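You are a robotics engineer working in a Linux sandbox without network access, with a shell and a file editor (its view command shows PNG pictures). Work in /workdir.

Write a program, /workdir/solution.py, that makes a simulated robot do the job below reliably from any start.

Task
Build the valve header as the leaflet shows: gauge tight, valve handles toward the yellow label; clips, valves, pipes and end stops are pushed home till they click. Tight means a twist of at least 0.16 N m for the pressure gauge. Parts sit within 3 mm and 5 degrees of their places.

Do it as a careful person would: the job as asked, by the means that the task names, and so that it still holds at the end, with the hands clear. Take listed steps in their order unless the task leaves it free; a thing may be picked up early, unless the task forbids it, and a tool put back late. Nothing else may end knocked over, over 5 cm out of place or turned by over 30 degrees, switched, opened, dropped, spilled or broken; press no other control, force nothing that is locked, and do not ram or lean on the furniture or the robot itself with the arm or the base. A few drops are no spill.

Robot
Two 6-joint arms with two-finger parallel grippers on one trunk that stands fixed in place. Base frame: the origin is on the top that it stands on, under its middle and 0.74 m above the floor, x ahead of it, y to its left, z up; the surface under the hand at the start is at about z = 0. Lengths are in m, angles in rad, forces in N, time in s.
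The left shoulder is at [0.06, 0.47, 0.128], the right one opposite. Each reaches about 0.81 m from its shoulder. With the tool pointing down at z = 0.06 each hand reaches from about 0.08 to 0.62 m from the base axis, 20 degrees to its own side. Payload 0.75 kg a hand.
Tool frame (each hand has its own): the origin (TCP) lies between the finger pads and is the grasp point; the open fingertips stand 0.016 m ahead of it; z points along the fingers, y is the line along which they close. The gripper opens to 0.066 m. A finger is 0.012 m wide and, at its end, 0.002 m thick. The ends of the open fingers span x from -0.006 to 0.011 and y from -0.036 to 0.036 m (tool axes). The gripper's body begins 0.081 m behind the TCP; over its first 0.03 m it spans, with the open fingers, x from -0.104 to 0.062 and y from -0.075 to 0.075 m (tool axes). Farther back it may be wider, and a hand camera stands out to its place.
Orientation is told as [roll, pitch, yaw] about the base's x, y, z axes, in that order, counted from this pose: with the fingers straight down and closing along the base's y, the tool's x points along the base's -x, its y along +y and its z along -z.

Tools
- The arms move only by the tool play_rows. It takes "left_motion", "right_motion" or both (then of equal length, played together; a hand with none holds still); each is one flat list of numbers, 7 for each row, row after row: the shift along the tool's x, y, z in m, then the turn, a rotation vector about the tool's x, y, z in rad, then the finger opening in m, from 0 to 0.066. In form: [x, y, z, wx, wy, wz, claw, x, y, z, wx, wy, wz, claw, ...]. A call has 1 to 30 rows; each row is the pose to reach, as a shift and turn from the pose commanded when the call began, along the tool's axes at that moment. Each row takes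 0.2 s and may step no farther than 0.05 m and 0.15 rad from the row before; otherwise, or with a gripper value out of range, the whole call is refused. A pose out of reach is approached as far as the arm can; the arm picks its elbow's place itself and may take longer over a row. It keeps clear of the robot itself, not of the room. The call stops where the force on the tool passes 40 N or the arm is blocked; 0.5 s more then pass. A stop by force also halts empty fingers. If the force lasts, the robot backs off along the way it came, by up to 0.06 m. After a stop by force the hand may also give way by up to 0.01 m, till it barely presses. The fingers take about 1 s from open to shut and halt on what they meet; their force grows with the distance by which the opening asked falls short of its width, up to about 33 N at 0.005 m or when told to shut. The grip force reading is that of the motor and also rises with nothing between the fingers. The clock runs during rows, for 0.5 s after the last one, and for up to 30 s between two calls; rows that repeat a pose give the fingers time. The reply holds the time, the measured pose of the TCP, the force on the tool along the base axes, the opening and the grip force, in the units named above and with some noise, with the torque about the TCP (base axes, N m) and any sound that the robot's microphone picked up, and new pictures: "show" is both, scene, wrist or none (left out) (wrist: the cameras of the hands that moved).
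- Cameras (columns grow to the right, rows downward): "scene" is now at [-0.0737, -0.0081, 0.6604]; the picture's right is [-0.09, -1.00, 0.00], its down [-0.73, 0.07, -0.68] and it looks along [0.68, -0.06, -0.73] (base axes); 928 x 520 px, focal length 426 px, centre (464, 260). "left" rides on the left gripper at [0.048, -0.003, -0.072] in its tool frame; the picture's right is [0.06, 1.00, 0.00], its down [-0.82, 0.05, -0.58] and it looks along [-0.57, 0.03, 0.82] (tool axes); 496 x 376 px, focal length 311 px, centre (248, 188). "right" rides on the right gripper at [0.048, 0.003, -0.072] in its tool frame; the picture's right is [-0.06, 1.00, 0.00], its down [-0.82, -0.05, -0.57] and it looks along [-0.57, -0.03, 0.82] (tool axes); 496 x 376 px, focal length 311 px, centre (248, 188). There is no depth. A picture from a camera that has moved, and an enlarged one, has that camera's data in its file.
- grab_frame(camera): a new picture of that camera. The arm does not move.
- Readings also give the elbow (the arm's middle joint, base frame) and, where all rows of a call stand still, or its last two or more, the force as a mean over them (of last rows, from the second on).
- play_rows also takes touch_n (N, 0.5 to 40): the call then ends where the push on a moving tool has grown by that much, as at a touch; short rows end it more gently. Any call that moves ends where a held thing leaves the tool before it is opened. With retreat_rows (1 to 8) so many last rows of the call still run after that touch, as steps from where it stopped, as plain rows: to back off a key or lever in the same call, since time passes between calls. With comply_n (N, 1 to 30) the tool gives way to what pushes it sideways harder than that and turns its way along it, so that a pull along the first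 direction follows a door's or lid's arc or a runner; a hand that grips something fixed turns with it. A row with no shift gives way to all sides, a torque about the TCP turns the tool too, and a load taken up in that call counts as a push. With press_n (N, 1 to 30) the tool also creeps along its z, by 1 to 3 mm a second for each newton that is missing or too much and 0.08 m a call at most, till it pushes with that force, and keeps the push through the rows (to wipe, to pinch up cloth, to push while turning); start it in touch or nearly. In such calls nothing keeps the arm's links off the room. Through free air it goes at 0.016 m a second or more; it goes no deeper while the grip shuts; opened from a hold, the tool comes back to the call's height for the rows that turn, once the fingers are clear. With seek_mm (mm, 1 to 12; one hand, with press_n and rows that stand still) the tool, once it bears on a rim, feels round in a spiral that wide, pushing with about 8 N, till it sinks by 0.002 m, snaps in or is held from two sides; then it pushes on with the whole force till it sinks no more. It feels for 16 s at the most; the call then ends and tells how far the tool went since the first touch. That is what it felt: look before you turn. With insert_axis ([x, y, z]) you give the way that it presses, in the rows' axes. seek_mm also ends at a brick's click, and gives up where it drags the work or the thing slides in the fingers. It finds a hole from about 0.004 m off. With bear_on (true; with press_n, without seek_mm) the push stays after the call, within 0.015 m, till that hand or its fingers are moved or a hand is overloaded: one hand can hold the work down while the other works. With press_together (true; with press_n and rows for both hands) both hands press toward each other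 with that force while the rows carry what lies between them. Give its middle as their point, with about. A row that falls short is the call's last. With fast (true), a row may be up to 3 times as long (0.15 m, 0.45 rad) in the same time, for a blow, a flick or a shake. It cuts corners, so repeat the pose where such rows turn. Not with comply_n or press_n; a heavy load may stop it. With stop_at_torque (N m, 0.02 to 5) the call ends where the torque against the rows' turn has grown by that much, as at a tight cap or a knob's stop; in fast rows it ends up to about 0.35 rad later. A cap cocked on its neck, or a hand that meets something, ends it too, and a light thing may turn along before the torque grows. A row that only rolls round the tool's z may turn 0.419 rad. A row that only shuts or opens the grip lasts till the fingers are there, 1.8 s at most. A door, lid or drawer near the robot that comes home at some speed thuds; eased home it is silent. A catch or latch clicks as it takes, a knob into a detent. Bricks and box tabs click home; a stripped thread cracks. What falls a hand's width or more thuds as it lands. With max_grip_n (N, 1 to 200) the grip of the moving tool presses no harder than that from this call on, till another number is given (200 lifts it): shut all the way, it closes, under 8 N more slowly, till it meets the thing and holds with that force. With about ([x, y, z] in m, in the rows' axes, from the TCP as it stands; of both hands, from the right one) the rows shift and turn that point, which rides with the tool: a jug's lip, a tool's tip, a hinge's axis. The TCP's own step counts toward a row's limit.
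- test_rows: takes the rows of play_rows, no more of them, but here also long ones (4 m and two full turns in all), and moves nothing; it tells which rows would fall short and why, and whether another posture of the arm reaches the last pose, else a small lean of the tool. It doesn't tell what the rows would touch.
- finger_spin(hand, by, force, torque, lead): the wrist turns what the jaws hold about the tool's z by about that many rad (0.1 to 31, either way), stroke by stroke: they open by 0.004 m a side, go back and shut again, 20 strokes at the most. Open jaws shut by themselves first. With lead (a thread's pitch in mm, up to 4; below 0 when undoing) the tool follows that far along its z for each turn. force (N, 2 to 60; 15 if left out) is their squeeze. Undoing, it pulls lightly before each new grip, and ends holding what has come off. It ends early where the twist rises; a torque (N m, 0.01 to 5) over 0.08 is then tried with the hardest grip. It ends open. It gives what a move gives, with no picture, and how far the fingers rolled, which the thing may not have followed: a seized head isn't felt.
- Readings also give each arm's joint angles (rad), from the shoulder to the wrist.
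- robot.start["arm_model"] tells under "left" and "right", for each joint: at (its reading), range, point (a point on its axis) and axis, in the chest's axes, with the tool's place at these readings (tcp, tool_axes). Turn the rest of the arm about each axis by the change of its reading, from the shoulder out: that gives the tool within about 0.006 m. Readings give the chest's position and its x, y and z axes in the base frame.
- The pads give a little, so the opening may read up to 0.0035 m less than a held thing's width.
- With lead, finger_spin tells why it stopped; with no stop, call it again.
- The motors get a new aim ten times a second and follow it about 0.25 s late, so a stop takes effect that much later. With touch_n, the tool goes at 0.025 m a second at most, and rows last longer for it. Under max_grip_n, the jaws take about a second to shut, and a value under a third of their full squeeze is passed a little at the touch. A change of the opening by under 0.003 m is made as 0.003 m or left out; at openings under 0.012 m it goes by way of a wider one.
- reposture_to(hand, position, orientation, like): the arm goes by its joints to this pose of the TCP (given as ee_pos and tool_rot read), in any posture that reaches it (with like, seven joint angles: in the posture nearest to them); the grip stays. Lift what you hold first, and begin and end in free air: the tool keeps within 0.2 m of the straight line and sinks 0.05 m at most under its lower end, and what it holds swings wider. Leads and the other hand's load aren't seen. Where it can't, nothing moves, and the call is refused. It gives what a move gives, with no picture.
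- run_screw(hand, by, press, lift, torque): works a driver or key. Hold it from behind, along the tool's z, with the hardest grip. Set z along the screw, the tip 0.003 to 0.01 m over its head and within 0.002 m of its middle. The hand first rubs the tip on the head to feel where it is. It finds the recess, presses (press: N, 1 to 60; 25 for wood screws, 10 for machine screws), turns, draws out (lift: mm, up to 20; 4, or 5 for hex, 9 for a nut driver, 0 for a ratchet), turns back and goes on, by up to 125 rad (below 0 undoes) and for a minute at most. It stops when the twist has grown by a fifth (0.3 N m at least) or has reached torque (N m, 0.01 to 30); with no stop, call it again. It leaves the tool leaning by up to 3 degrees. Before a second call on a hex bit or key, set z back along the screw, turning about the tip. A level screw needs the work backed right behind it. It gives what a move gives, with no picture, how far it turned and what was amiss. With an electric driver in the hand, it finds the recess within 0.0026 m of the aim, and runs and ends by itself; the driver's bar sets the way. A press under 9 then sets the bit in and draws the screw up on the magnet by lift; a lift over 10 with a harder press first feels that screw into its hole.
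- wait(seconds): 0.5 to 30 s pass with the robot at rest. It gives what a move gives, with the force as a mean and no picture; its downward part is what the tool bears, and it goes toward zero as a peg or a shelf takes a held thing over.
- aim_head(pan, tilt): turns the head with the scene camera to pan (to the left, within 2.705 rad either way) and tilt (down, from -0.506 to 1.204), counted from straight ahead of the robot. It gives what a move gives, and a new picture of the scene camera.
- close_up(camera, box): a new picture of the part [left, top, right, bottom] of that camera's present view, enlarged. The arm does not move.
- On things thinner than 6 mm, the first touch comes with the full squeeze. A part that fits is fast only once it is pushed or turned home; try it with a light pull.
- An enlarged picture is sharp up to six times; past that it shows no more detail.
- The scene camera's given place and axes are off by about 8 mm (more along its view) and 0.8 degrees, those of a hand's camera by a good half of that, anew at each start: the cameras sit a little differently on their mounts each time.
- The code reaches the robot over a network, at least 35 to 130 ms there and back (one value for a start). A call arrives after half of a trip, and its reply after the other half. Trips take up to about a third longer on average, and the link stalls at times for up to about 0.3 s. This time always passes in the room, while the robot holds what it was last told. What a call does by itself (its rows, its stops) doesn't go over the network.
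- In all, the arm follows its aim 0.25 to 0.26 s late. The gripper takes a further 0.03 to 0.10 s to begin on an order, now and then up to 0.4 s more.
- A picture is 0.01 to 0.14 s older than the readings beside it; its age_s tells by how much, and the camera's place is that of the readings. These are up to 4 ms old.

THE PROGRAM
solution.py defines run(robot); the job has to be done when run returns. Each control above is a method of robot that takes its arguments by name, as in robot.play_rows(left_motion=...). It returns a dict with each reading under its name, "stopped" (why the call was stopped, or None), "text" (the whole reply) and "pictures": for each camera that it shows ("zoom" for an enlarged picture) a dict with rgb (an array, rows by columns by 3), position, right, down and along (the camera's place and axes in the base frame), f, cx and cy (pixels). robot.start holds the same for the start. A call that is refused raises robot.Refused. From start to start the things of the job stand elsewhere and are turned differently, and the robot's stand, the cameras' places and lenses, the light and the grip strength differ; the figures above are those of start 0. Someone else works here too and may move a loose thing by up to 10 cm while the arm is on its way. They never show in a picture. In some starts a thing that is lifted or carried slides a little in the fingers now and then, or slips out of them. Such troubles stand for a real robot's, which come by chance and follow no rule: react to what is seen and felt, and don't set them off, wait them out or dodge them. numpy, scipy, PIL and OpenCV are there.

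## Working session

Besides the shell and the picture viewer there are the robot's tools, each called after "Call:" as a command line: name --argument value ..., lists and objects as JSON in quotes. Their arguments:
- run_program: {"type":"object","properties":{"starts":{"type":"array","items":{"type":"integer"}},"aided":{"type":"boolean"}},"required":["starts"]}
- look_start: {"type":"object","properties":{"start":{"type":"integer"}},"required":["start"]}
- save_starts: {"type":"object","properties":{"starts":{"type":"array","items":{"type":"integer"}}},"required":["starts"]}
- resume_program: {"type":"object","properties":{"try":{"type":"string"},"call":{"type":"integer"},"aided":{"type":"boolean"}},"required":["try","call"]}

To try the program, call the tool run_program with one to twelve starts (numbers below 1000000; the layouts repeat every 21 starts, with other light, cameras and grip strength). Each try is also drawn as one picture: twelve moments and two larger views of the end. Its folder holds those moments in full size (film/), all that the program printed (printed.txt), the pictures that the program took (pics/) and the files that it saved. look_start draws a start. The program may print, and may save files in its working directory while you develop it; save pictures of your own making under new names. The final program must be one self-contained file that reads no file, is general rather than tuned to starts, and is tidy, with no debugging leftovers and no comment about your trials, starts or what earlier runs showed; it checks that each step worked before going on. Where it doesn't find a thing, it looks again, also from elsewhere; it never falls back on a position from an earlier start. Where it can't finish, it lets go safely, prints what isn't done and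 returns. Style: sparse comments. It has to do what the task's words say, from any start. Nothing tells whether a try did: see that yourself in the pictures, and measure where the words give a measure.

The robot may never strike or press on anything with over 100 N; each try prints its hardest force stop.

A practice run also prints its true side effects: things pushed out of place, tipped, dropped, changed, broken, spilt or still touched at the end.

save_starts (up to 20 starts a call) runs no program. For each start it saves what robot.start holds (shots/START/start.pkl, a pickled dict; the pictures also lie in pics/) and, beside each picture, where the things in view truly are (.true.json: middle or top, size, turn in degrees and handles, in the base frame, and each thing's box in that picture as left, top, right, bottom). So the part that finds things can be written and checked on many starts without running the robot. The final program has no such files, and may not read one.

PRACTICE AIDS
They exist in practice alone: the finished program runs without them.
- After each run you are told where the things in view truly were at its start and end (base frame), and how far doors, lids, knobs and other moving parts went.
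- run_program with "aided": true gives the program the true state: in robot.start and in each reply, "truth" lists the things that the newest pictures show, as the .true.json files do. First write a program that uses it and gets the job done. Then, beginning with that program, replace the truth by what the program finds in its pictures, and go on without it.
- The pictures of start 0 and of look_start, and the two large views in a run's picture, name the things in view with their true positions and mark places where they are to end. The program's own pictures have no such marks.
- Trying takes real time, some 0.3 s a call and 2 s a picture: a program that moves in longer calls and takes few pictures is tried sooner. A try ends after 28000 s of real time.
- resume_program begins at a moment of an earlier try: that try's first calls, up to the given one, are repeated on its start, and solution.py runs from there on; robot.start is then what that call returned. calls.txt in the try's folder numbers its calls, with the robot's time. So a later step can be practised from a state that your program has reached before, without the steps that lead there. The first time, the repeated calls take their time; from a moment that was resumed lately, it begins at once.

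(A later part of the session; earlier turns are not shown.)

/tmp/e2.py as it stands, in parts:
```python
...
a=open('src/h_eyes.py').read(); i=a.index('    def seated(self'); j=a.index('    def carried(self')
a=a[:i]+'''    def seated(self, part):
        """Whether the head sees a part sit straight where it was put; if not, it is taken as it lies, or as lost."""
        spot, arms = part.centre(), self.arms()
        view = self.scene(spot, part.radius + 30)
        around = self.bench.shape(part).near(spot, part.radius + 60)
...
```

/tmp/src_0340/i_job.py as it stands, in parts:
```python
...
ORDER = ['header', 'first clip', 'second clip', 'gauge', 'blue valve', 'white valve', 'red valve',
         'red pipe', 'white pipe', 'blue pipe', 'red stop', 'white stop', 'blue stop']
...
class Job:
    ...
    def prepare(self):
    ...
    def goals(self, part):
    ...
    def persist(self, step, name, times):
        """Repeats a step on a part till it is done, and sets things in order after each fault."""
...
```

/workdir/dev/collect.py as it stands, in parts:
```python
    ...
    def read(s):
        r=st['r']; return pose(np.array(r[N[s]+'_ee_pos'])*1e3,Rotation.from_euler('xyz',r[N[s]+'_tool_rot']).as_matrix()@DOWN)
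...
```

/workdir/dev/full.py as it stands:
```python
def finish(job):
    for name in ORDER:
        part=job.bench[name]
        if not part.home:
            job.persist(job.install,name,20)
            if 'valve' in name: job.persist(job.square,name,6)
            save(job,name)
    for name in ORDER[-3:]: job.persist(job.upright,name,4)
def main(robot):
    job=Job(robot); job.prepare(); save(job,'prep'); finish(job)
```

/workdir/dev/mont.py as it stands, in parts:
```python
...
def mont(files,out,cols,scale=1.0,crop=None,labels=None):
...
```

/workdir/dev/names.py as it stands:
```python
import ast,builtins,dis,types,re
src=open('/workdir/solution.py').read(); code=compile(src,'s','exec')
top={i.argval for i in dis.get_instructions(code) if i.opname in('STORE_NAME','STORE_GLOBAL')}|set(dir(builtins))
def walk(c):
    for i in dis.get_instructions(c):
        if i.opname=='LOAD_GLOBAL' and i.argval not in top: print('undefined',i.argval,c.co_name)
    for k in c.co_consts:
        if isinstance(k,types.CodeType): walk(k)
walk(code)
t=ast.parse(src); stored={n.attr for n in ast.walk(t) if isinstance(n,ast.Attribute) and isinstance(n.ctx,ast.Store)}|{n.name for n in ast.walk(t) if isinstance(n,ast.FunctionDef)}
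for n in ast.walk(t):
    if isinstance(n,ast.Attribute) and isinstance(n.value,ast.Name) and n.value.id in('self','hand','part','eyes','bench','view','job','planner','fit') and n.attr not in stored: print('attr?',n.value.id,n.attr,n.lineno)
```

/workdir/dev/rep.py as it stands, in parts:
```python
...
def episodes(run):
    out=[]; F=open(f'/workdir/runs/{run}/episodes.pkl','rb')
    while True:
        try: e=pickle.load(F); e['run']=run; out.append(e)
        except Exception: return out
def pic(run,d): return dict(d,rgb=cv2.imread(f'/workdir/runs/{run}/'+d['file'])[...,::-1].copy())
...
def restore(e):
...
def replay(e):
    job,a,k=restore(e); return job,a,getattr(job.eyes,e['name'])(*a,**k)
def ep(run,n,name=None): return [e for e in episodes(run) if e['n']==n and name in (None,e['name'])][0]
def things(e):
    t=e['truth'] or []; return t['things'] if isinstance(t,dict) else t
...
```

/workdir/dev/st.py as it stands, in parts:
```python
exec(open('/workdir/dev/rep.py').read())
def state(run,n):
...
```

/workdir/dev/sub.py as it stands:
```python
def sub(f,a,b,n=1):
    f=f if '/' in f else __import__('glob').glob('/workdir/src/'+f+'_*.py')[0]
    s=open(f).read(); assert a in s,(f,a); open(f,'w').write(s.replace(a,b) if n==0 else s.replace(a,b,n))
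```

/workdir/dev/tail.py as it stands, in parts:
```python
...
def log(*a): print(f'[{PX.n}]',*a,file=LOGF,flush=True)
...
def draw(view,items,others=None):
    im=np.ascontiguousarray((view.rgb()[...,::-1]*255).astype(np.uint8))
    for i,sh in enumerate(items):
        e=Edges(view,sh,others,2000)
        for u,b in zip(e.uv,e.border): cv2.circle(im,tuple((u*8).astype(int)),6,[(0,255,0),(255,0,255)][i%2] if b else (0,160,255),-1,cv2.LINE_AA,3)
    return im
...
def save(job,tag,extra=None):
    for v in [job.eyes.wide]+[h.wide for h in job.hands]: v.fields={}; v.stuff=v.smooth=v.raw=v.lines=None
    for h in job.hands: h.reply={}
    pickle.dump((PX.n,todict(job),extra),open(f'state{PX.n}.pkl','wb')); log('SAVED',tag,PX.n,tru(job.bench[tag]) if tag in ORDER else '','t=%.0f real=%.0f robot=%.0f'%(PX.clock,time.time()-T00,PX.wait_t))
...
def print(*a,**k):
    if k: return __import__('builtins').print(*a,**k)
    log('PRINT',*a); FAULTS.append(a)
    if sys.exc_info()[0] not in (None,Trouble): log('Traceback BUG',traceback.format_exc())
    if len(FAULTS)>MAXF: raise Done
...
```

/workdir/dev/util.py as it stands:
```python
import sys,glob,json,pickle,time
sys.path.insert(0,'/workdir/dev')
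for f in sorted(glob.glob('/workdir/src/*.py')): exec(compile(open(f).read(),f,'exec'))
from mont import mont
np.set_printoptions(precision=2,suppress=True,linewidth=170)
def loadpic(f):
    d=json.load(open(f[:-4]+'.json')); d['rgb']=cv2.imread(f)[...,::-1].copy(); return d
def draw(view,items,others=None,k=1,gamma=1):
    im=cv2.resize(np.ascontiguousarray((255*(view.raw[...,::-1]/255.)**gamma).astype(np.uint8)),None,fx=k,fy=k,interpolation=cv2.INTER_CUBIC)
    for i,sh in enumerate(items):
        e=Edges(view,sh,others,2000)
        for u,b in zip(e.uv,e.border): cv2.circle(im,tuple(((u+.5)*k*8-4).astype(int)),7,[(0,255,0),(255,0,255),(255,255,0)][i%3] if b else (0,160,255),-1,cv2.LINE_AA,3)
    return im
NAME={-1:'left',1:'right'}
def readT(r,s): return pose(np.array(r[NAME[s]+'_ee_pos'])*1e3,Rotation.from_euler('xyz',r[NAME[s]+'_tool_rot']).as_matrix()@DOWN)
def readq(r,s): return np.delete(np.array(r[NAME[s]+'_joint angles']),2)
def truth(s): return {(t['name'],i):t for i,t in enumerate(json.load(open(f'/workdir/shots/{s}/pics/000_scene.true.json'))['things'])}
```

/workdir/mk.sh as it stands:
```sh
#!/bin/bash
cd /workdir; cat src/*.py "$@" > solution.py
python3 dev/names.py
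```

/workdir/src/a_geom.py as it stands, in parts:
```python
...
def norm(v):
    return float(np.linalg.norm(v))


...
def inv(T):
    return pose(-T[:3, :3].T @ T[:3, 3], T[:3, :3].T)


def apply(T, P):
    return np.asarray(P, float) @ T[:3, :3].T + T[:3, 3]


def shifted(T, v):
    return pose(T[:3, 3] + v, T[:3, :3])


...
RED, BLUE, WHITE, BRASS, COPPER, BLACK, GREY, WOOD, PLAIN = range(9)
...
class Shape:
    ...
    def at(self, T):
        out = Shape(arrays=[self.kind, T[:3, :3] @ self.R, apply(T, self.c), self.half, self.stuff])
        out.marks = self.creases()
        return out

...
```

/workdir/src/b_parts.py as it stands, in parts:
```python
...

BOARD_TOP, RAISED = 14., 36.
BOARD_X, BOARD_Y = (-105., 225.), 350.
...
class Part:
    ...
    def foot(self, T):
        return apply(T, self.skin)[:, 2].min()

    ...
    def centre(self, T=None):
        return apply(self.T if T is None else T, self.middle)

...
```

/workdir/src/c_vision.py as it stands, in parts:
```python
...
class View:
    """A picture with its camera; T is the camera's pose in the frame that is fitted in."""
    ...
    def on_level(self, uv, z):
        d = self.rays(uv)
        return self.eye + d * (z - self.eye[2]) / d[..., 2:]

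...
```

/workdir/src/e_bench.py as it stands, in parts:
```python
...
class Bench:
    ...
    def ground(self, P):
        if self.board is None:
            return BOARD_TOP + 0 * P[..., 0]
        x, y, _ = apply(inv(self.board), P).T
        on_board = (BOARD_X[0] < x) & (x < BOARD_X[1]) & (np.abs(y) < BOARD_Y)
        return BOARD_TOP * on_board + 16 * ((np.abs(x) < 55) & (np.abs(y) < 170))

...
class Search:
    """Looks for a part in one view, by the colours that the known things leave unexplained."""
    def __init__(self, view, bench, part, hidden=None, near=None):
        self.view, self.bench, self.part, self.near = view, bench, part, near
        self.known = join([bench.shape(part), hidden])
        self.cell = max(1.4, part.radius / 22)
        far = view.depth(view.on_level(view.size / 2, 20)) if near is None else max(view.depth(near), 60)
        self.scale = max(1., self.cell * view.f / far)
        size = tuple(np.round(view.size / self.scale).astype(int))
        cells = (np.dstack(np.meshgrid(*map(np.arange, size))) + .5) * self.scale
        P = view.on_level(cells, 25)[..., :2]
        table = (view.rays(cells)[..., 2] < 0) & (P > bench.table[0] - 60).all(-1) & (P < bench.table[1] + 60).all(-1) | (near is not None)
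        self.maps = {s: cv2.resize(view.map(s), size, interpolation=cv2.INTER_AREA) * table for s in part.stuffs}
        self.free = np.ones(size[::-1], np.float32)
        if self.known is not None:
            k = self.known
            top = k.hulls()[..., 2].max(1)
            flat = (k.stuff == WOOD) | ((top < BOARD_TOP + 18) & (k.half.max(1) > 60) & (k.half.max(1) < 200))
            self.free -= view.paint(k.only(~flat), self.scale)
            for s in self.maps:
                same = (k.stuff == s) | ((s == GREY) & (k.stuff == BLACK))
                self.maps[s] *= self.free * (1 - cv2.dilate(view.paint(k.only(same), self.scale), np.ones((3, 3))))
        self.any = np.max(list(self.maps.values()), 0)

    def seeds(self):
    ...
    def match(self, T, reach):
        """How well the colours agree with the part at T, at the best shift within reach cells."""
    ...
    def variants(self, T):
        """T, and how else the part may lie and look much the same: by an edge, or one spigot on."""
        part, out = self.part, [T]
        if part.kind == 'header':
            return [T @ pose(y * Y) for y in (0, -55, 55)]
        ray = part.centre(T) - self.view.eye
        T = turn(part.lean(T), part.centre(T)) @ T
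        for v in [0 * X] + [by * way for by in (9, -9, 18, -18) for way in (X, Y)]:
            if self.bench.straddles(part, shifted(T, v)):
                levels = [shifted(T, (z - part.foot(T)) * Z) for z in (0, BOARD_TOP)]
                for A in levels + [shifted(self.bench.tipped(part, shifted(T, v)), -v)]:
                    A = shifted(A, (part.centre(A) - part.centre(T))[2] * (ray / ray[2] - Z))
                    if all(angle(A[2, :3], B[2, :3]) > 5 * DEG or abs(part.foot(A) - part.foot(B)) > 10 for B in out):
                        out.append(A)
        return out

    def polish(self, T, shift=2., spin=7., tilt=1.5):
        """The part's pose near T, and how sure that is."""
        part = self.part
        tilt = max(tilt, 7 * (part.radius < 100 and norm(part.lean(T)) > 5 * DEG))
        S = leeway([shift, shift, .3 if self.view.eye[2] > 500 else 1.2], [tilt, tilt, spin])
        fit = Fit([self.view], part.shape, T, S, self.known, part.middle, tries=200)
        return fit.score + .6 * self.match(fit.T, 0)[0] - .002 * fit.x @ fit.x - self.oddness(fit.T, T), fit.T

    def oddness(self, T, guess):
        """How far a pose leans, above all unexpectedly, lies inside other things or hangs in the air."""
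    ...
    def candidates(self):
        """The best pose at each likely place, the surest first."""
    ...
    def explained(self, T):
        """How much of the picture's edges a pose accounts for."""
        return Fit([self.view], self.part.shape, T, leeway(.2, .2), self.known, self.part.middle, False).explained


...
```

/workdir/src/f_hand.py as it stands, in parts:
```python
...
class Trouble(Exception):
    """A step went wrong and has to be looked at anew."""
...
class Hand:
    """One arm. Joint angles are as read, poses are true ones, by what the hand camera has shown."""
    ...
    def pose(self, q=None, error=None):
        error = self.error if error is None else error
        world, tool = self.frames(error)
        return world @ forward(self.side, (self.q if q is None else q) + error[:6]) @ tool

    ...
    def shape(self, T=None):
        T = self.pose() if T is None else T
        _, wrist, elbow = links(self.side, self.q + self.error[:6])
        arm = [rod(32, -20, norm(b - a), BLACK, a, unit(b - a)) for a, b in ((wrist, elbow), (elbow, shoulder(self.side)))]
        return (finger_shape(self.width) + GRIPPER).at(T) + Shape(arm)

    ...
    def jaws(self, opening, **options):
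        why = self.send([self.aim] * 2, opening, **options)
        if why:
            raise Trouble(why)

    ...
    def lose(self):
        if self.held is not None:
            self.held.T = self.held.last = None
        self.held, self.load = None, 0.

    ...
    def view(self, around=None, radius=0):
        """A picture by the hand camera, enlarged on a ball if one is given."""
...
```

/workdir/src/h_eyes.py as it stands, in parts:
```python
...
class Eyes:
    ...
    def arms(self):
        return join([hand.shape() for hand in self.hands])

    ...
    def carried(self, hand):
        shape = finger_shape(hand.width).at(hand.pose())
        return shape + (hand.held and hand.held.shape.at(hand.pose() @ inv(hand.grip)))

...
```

View /tmp/m.png

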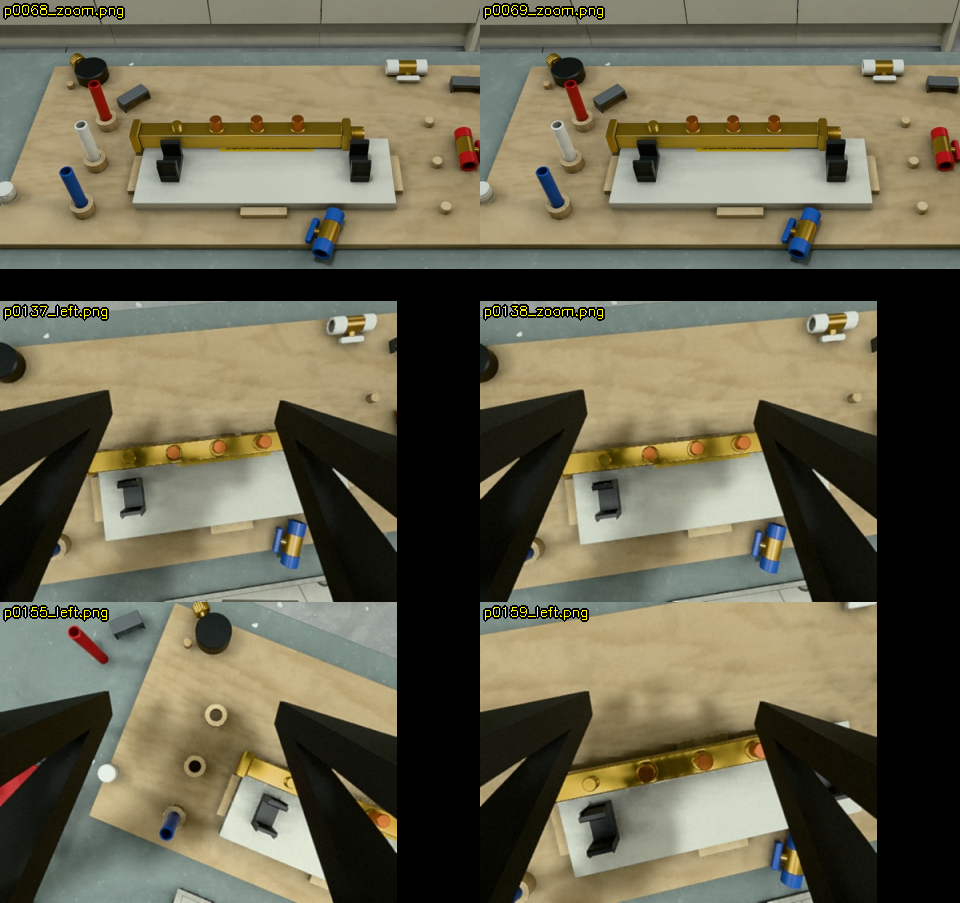

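```bash
cd /workdir && cat > /tmp/h2.py <<'E'
exec(open('/workdir/dev/rep.py').read())
run='068_start302'
e=ep(run,69,'survey'); job,a,k=restore(e); b=job.bench; part=b['header']; ey=job.eyes
true=pose([472,71+0,46.3])
ims=[]
def report(view,hidden,near,tag):
    s=Search(view,b,part,hidden,near)
    print(tag,'seeds',[view.on_level(u,40).round() for u in s.seeds()])
    for sc,T in s.candidates(): print('   cand %.2f'%sc,part.centre(T),T[:3,2],'match %.2f expl %.1f odd %.2f'%(s.match(T,0)[0],s.explained(T),s.oddness(T,T)))
    sc,T=s.polish(pose([472,74,46.3]),3); print('   true %.2f'%sc,part.centre(T),T[:3,2],'match %.2f expl %.1f odd %.2f'%(s.match(T,0)[0],s.explained(T),s.oddness(T,T)))
    ims.append(draw(view,[part.shape.at(T)],s.known)); ims.append(cv2.resize(np.uint8(255*np.dstack([s.free*.3,s.maps[BRASS],s.maps[COPPER]])),tuple(view.size)))
v=View(pic(run,e['pics'][2]),ey.gain); v.T=ey.fix@v.told; report(v,ey.arms(),np.array([472,72,46.]),'head')
for n in (137,159):
    e=ep(run,n,'locate'); job,a,view=replay(e); b=job.bench; part=b['header']
    report(view,job.eyes.carried(a[0]),None,'hand %d'%n)
mont(ims,'/tmp/m.png',2,.8)
E
python3 /tmp/h2.py
```

```text
head seeds [array([491.,  71.,  40.])]
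   cand 0.49 [486.53  73.7   30.  ] [ 1. -0.  0.] match 0.27 expl 17.2 odd 0.02
   true 0.64 [471.84  68.07  46.29] [0.01 0.01 1.  ] match 0.30 expl 22.1 odd 0.00
hand 137 seeds [array([475., 118.,  40.])]
   cand 0.44 [471.67  68.27  46.06] [-0.  0.  1.] match 0.12 expl 5.1 odd 0.00
   true 0.44 [471.6   68.67  46.33] [-0.01  0.    1.  ] match 0.12 expl 5.0 odd 0.00
hand 159 seeds [array([473., 105.,  40.])]
   true 0.38 [472.21  68.45  46.33] [-0.01 -0.    1.  ] match 0.05 expl 7.9 odd 0.00
```

View /tmp/m.png

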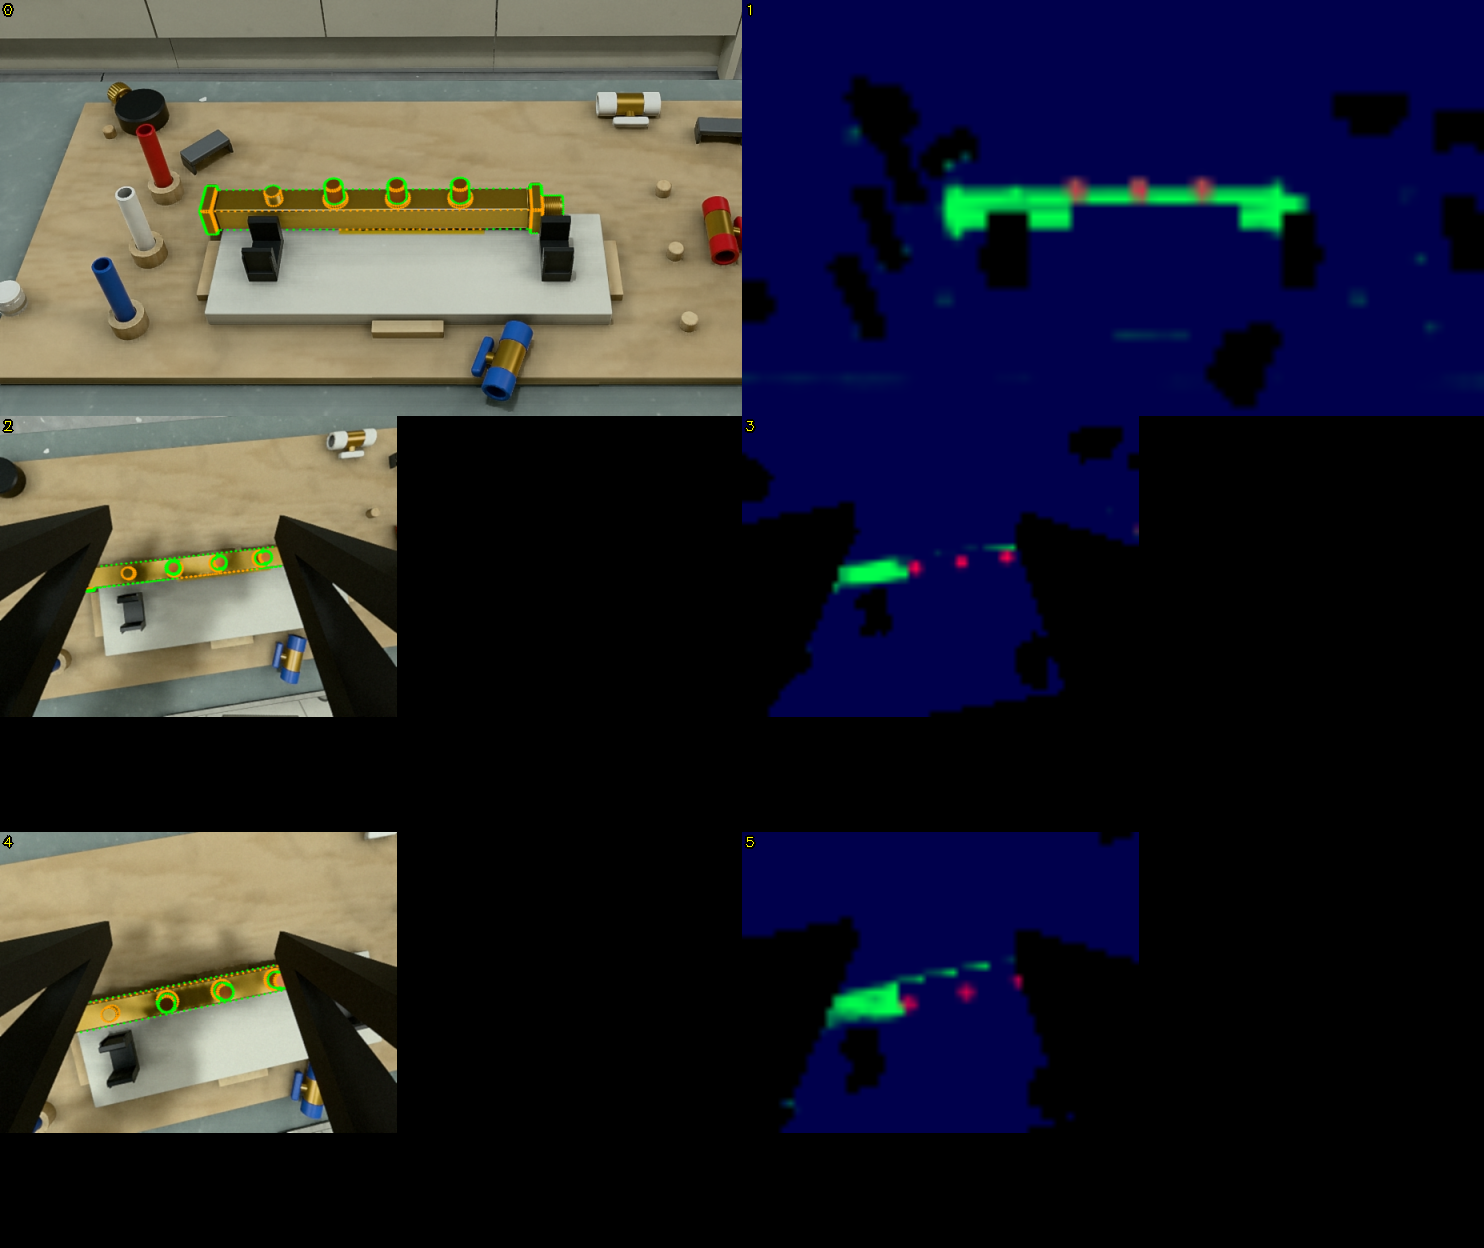

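```bash
cd /workdir && cat > /tmp/ed.py <<'E'
exec(open('dev/sub.py').read())
sub('e','''                same = (k.stuff == s) | ((s == GREY) & (k.stuff == BLACK))
''','''                same = ((k.stuff == s) | ((s == GREY) & (k.stuff == BLACK))) & ~(flat & (part.kind == 'header'))
''')
sub('e','''        part, out = self.part, [T]
        if part.kind == 'header':
            return [T @ pose(y * Y) for y in (0, -55, 55)]
        ray = part.centre(T) - self.view.eye
''','''        part, out = self.part, [T]
        ray = part.centre(T) - self.view.eye
        if part.kind == 'header':
            levels = [shifted(T, (z - part.foot(T)) * ray / ray[2]) for z in (0, BOARD_TOP, MOUNT_TOP) if abs(z - part.foot(T)) > 8]
            out += [A for A in levels if abs(self.bench.ground(apply(A, part.skin)).max() - part.foot(A)) < 1]
            return [A @ pose(y * Y) for A in out for y in (0, -55, 55)]
''')
sub('e','''BOARD_TOP * on_board + 16 * ((np.abs(x) < 55) & (np.abs(y) < 170))''','''np.where((np.abs(x) < 55) & (np.abs(y) < 170), MOUNT_TOP, BOARD_TOP * on_board)''')
sub('b','''BOARD_TOP, RAISED = 14., 36.''','''BOARD_TOP, MOUNT_TOP, RAISED = 14., 30., 36.''')
E
python3 /tmp/ed.py; python3 /tmp/h2.py; cat dev/x.py; grep -n "16\b" src/e_bench.py src/h_eyes.py | head
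```

```text
head seeds [array([491.,  48.,  40.])]
   cand 0.79 [472.09  68.08  46.  ] [0.01 0.01 1.  ] match 0.55 expl 22.4 odd 0.00
   true 0.79 [471.84  68.07  46.29] [0.01 0.01 1.  ] match 0.55 expl 22.1 odd 0.00
hand 137 seeds [array([475.,  62.,  40.])]
   cand 0.62 [471.76  68.4   46.07] [-0.01  0.    1.  ] match 0.40 expl 5.2 odd 0.00
   true 0.61 [471.55  68.58  46.32] [-0.01 -0.    1.  ] match 0.40 expl 5.1 odd 0.00
hand 159 seeds [array([473.,  70.,  40.])]
   cand 0.59 [472.22  68.37  46.05] [-0.01  0.    1.  ] match 0.38 expl 7.7 odd 0.00
   true 0.59 [472.25  68.53  46.29] [-0.01 -0.    1.  ] match 0.38 expl 7.7 odd 0.00
MAXF=4
def main(robot):
    job=Job(robot); job.prepare(); save(job,'prep')
    for name in ORDER[:3]: job.persist(job.install,name,20); save(job,name)
src/e_bench.py:173:            matches = [(*self.match(self.placed(rest, uv), 16), rest) for rest in self.part.lying(step)]
src/h_eyes.py:29:        bench, mount = self.bench, Part('mount', MOUNT, (0, 0, 16), (Z,))
src/h_eyes.py:267:        fits = [Fit([view], shape, T @ turn(a * DEG * Z), leeway(.2, [.1, .1, 2], T), others, 31 * Z, False) for a in range(-15, 16, 3)]
```

```bash
cd /workdir && cat > dev/x.py <<'E'
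MAXF=14
DROPS=[4]; CARRY=[0]; _follow=Hand.follow; _over=Job.bring_over
def follow(s,path,*a,**k):
    if CARRY[0] and s.held is not None and DROPS[0]:
        DROPS[0]-=1; CARRY[0]=0
        n=int(len(path)*XR.uniform(.35,1))
        _follow(s,path[:n+1]); log('NOTE DROP at',s.held.centre(s.pose()@inv(s.grip))); s.jaws(s.width+9); s.lose(); raise Trouble('let go for practice')
    return _follow(s,path,*a,**k)
def over(s,hand,T):
    CARRY[0]=hand.held is s.current and norm((T-s.goals(s.current)[0])[:2,3])<5
    try: return _over(s,hand,T)
    finally: CARRY[0]=0
Hand.follow=follow; Job.bring_over=over
def main(robot):
    global XR
    XR=np.random.default_rng(int(abs(robot.start['left_ee_pos'][0]*1e4+robot.start['right_ee_pos'][1]*1e6)))
    job=Job(robot); job.prepare(); save(job,'prep')
    for name in ORDER[:1]: job.persist(job.install,name,20); save(job,name)
E
./mk.sh dev/tail.py dev/full.py dev/x.py
```

```text
undefined XR follow
```

Call:
run_program --starts '[302,307,308,309,310,311,312,313]' --aided true

```text
start 302: the simulator could not run this start; take another

start 307: the simulator could not run this start; take another

start 308: the simulator could not run this start; take another

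start 309: the simulator could not run this start; take another

start 310: the simulator could not run this start; take another

start 311: the simulator could not run this start; take another

start 312: the simulator could not run this start; take another

start 313: the simulator could not run this start; take another
```

```bash
cd /workdir; df -h /workdir /tmp | cat; du -sh runs; ls runs | tail -12; free -m; python3 -m py_compile solution.py && echo compiled; ls -la runs/069* 2>/dev/null | head -20
```

```text
Filesystem      Size  Used Avail Use% Mounted on
/dev/vda        252G   23G   60G  28% /
/dev/vda        252G   23G   60G  28% /
21G	runs
067_start226
067_start227
067_start230
067_start242
068_start1061
068_start221
068_start300
068_start301
068_start302
068_start303
068_start304
068_start306
               total        used        free      shared  buff/cache   available
Mem:            3984         432        3309          13         538        3552
Swap:              0           0           0
compiled
```

Call:
run_program --starts '[314]' --aided true

```text
start 314: the program ran to its end; ended at 1120 s after 496 calls; force stops 0; side effects: none; picture: runs/070_start314/film.png
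truly, at the start (base frame, m): brass header middle [0.566, 0.094, 0.039], turned -85.0 degrees; saddle clip middle [0.558, -0.142, 0.024], turned -71.0 degrees; saddle clip middle [0.607, 0.312, 0.024], turned -72.0 degrees; pressure gauge middle [0.537, 0.349, 0.025], turned -168.0 degrees; red push-fit valve middle [0.59, -0.241, 0.024], turned 162.0 degrees; white push-fit valve middle [0.43, -0.237, 0.024], turned 163.0 degrees; blue push-fit valve middle [0.31, -0.113, 0.02], turned 139.0 degrees; red pipe length middle [0.52, 0.285, 0.057], turned 90.0 degrees; white pipe length middle [0.445, 0.285, 0.057], turned 90.0 degrees; blue pipe length middle [0.37, 0.285, 0.057], turned 90.0 degrees; red end stop middle [0.394, -0.327, 0.011], turned 56.0 degrees; white end stop middle [0.423, 0.454, 0.011], turned 65.0 degrees; blue end stop middle [0.529, -0.354, 0.011], turned 103.0 degrees; leaflet middle [0.167, 0.099, 0.133], turned 87.0 degrees; header mount middle [0.425, 0.05, 0.042], turned 90.0 degrees; scrap tray middle [0.3, 0.495, 0.013], turned 90.0 degrees
truly, at the end (base frame, m): brass header middle [0.42, 0.04, 0.079], turned 90.0 degrees; saddle clip middle [0.558, -0.142, 0.024], turned -71.0 degrees; saddle clip middle [0.609, 0.314, 0.024], turned -75.0 degrees; pressure gauge middle [0.556, 0.346, 0.025], turned 164.0 degrees; red push-fit valve middle [0.59, -0.241, 0.024], turned 162.0 degrees; white push-fit valve middle [0.431, -0.406, 0.01], turned 162.0 degrees; blue push-fit valve middle [0.31, -0.113, 0.02], turned 138.0 degrees; red pipe length middle [0.52, 0.286, 0.057], turned 83.0 degrees; white pipe length middle [0.445, 0.285, 0.057], turned 90.0 degrees; blue pipe length middle [0.37, 0.285, 0.057], turned 90.0 degrees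; red end stop middle [0.394, -0.327, 0.011], turned 56.0 degrees; white end stop middle [0.423, 0.454, 0.011], turned 65.0 degrees; blue end stop middle [0.529, -0.354, 0.011], turned 103.0 degrees; header mount middle [0.426, 0.049, 0.042], turned 90.0 degrees; valve header board middle [0.485, 0.05, 0.016], turned 90.0 degrees; leaflet middle [0.167, 0.099, 0.133], turned 87.0 degrees
```

```bash
cd /workdir && grep -E "PRINT|DROP|inspect header|plan |NOTE|  ! |END|put |grip" runs/070_start314/log.txt | cut -c1-190 | head -90
```

```text
[7]   inspect header 2 None (array([545.5,  98.3,  30.2]), array([ 0.1,  0. , 10. ]))
[30] plan header left w 15.8 firm False cost 18.2 z [ 3.7 -0.7 -9.3] at [545.5  98.3  30.2] [-40.   0.   0.] 3s
[47]   inspect header 3 None (array([511.9, 104.8,  30.2]), array([ 0.1,  0. , 10. ]))
[47] plan header left w 15.8 firm True cost 15.0 z [ 6.6  2.4 -7.1] at [511.9 104.8  30.2] False 2s
[58]   grip 0.38 w15.3 [ 0.5  0.2 -0.8][-0.3 -0.  -0.1] true[533. 101.  76.] -85.0 0
[58]  put False [517.1 480.8  16. ] z [-0.  -7.1 -7. ] 1s
[62]   grip 0.31 w15.3 [ 1.5 -0.1  3.1][ 2.5  4.2 -1.3] true[545. 466.  60.] 167.0 5
[68] plan header left w 25.4 firm True cost 1.0 z [ 3.8 -1.  -9.2] at [521.1 480.7  17.6] False 1s
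[78]   grip 0.45 w25.8 [ 0.5 -0.  -0.1][ 0.2 -0.   0.3] true[550. 469.  63.] 165.0 1
[78]  put True [405.5  59.6  57.5] z [-0.  -3.9 -9.2] 0s
[79] NOTE DROP at [519.6 302.4 196.2]
[80]    ! play_rows  ['heard: thud']
[80] PRINT header: let go for practice
[84]   inspect header 1 None (array([585. , 278.3,  35. ]), array([4.6, 7.8, 4.3]))
[89] plan header left w 15.8 firm True cost 16.8 z [ 3.3 -1.7 -9.3] at [585.  278.3  35. ] False 1s
[99]   grip 0.32 w15.3 [-3.   1.3 12.1][  9.7 -20.1   4.8] true[620. 271.  70.] 154.0 44
[99]  put True [405.5  59.6  57.5] z [ 7.  -2.3 -6.8] 0s
[101] NOTE DROP at [415.5  50.  164.6]
[102] PRINT header: let go for practice
[107]   inspect header 2 None False
[112]   inspect header 1 None False
[116]   inspect header 1 left False
[119]   inspect header 1 left False
[122]   inspect header 1 left False
[124]   inspect header 0 left False
[127]   inspect header 1 left False
[129]   inspect header 0 left False
[131]   inspect header 0 left False
[135]   inspect header 0 right False
[138]   inspect header 1 right (array([397.9,  32.9,  76.7]), array([-9.9, -1. ,  1. ]))
[138] plan header left w 15.8 firm True cost 4.0 z [ 4.6  0.5 -8.8] at [397.9  32.9  76.7] False 0s
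[144] PRINT header: the header does not lie as thought
[151]   inspect header 3 None False
[154]   inspect header 1 None False
[158]   inspect header 1 left False
[161]   inspect header 1 left False
[164]   inspect header 1 left False
[167]   inspect header 1 left (array([407.9,  17.7,  74.6]), array([10.,  0., -0.]))
[167] plan white valve right w 37.3 firm True cost 0.0 z [ -0.3   0.1 -10. ] at [ 416.2 -229.2   25.6] False 6s
[179]   grip 0.44 w36.0 [ 2.  -1.1  0.6][0.4 0.  0. ] true[ 430. -239.   51.] 161.0 90
[179]  put True [ 412.9 -430.2   11.9] z [ -0.2   0.2 -10. ] 0s
[181]   grip 0.42 w36.0 [ 0. -0.  0.][0.3 0.  0. ] true[ 430. -407.   38.] 162.0 90
[187] PRINT header: the header cannot be taken as it lies
[193]   inspect header 3 None False
[196]   inspect header 1 None False
[200]   inspect header 1 left False
[203]   inspect header 1 left False
[206]   inspect header 1 left False
[209]   inspect header 1 left False
[211]   inspect header 0 left False
[214]   inspect header 1 left False
[216]   inspect header 0 left False
[218]   inspect header 0 left False
[222]   inspect header 0 right False
[224]   inspect header 0 right False
[226]   inspect header 0 right False
[228]   inspect header 0 right False
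[228] PRINT header: the header is not to be found
[234]   inspect header 3 None False
[237]   inspect header 1 None False
[240]   inspect header 1 left False
[243]   inspect header 1 left False
[246]   inspect header 1 left False
[249]   inspect header 1 left False
[251]   inspect header 0 left False
[254]   inspect header 1 left False
[256]   inspect header 0 left False
[258]   inspect header 0 left False
[262]   inspect header 0 right False
[265]   inspect header 1 right False
[267]   inspect header 0 right False
[269]   inspect header 0 right False
[269] PRINT header: the header is not to be found
[275]   inspect header 3 None False
[278]   inspect header 1 None False
[281]   inspect header 1 left False
[284]   inspect header 1 left False
[287]   inspect header 1 left False
[290]   inspect header 1 left False
[292]   inspect header 0 left False
[295]   inspect header 1 left False
[297]   inspect header 0 left False
[299]   inspect header 0 left False
[302]   inspect header 0 right False
[305]   inspect header 1 right False
[307]   inspect header 0 right False
[309]   inspect header 0 right False
[309] PRINT header: the header is not to be found
[315]   inspect header 3 None False
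[318]   inspect header 1 None False
```

View /workdir/runs/070_start314/film.png

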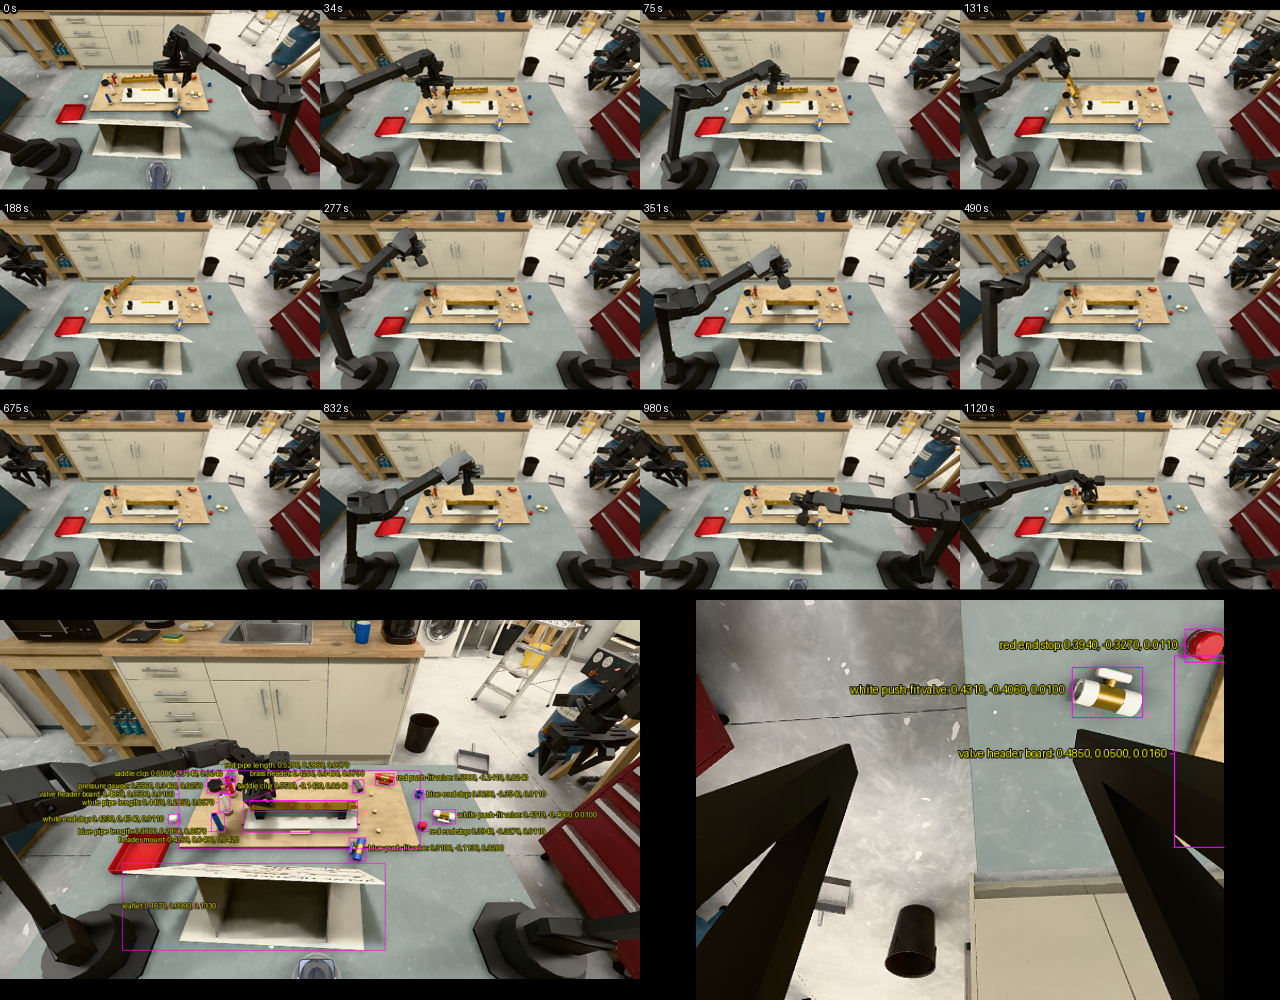

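```bash
cd /workdir && cat > /tmp/h1.py <<'E'
exec(open('/workdir/dev/rep.py').read())
run='070_start314'
for e in episodes(run):
    if 100<e['n']<170 and e['name'] in('survey','inspect'): print(e['n'],e['name'],[p['file'] for p in e['pics']], [ (t['centre'],t['yaw'],t['tilt']) for t in things(e) if 'brass' in t['name']])
E
python3 /tmp/h1.py; cd runs/070_start314; python3 ../../dev/mont.py /tmp/m.png 2 .9 p0106_zoom.png p0116_zoom.png p0119_zoom.png p0138_zoom.png
```

```text
112 survey ['p0104_zoom.png', 'p0105_zoom.png', 'p0106_zoom.png', 'p0107_zoom.png', 'p0108_zoom.png', 'p0109_zoom.png', 'p0110_zoom.png', 'p0111_zoom.png', 'p0112_zoom.png'] [([0.419, 0.033, 0.081], 90.0, 47)]
116 inspect ['p0116_zoom.png'] [([0.419, 0.033, 0.081], 90.0, 47)]
119 inspect ['p0119_zoom.png'] [([0.419, 0.033, 0.081], 90.0, 47)]
122 inspect ['p0122_zoom.png'] [([0.419, 0.033, 0.081], 90.0, 47)]
124 inspect [] [([0.419, 0.033, 0.081], 90.0, 47)]
127 inspect ['p0127_zoom.png'] [([0.419, 0.033, 0.081], 90.0, 47)]
129 inspect [] [([0.419, 0.033, 0.081], 90.0, 47)]
131 inspect [] [([0.419, 0.033, 0.081], 90.0, 47)]
135 inspect [] [([0.419, 0.033, 0.081], 90.0, 47)]
138 inspect ['p0138_zoom.png'] [([0.419, 0.033, 0.081], 90.0, 47)]
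154 survey ['p0147_zoom.png', 'p0148_zoom.png', 'p0149_zoom.png', 'p0150_zoom.png', 'p0151_zoom.png', 'p0152_zoom.png', 'p0153_zoom.png', 'p0154_zoom.png'] [([0.419, 0.033, 0.081], 90.0, 47)]
158 inspect ['p0158_zoom.png'] [([0.419, 0.033, 0.081], 90.0, 47)]
161 inspect ['p0161_zoom.png'] [([0.419, 0.033, 0.081], 90.0, 47)]
164 inspect ['p0164_zoom.png'] [([0.419, 0.033, 0.081], 90.0, 47)]
167 inspect ['p0167_zoom.png'] [([0.419, 0.033, 0.081], 90.0, 47)]
```

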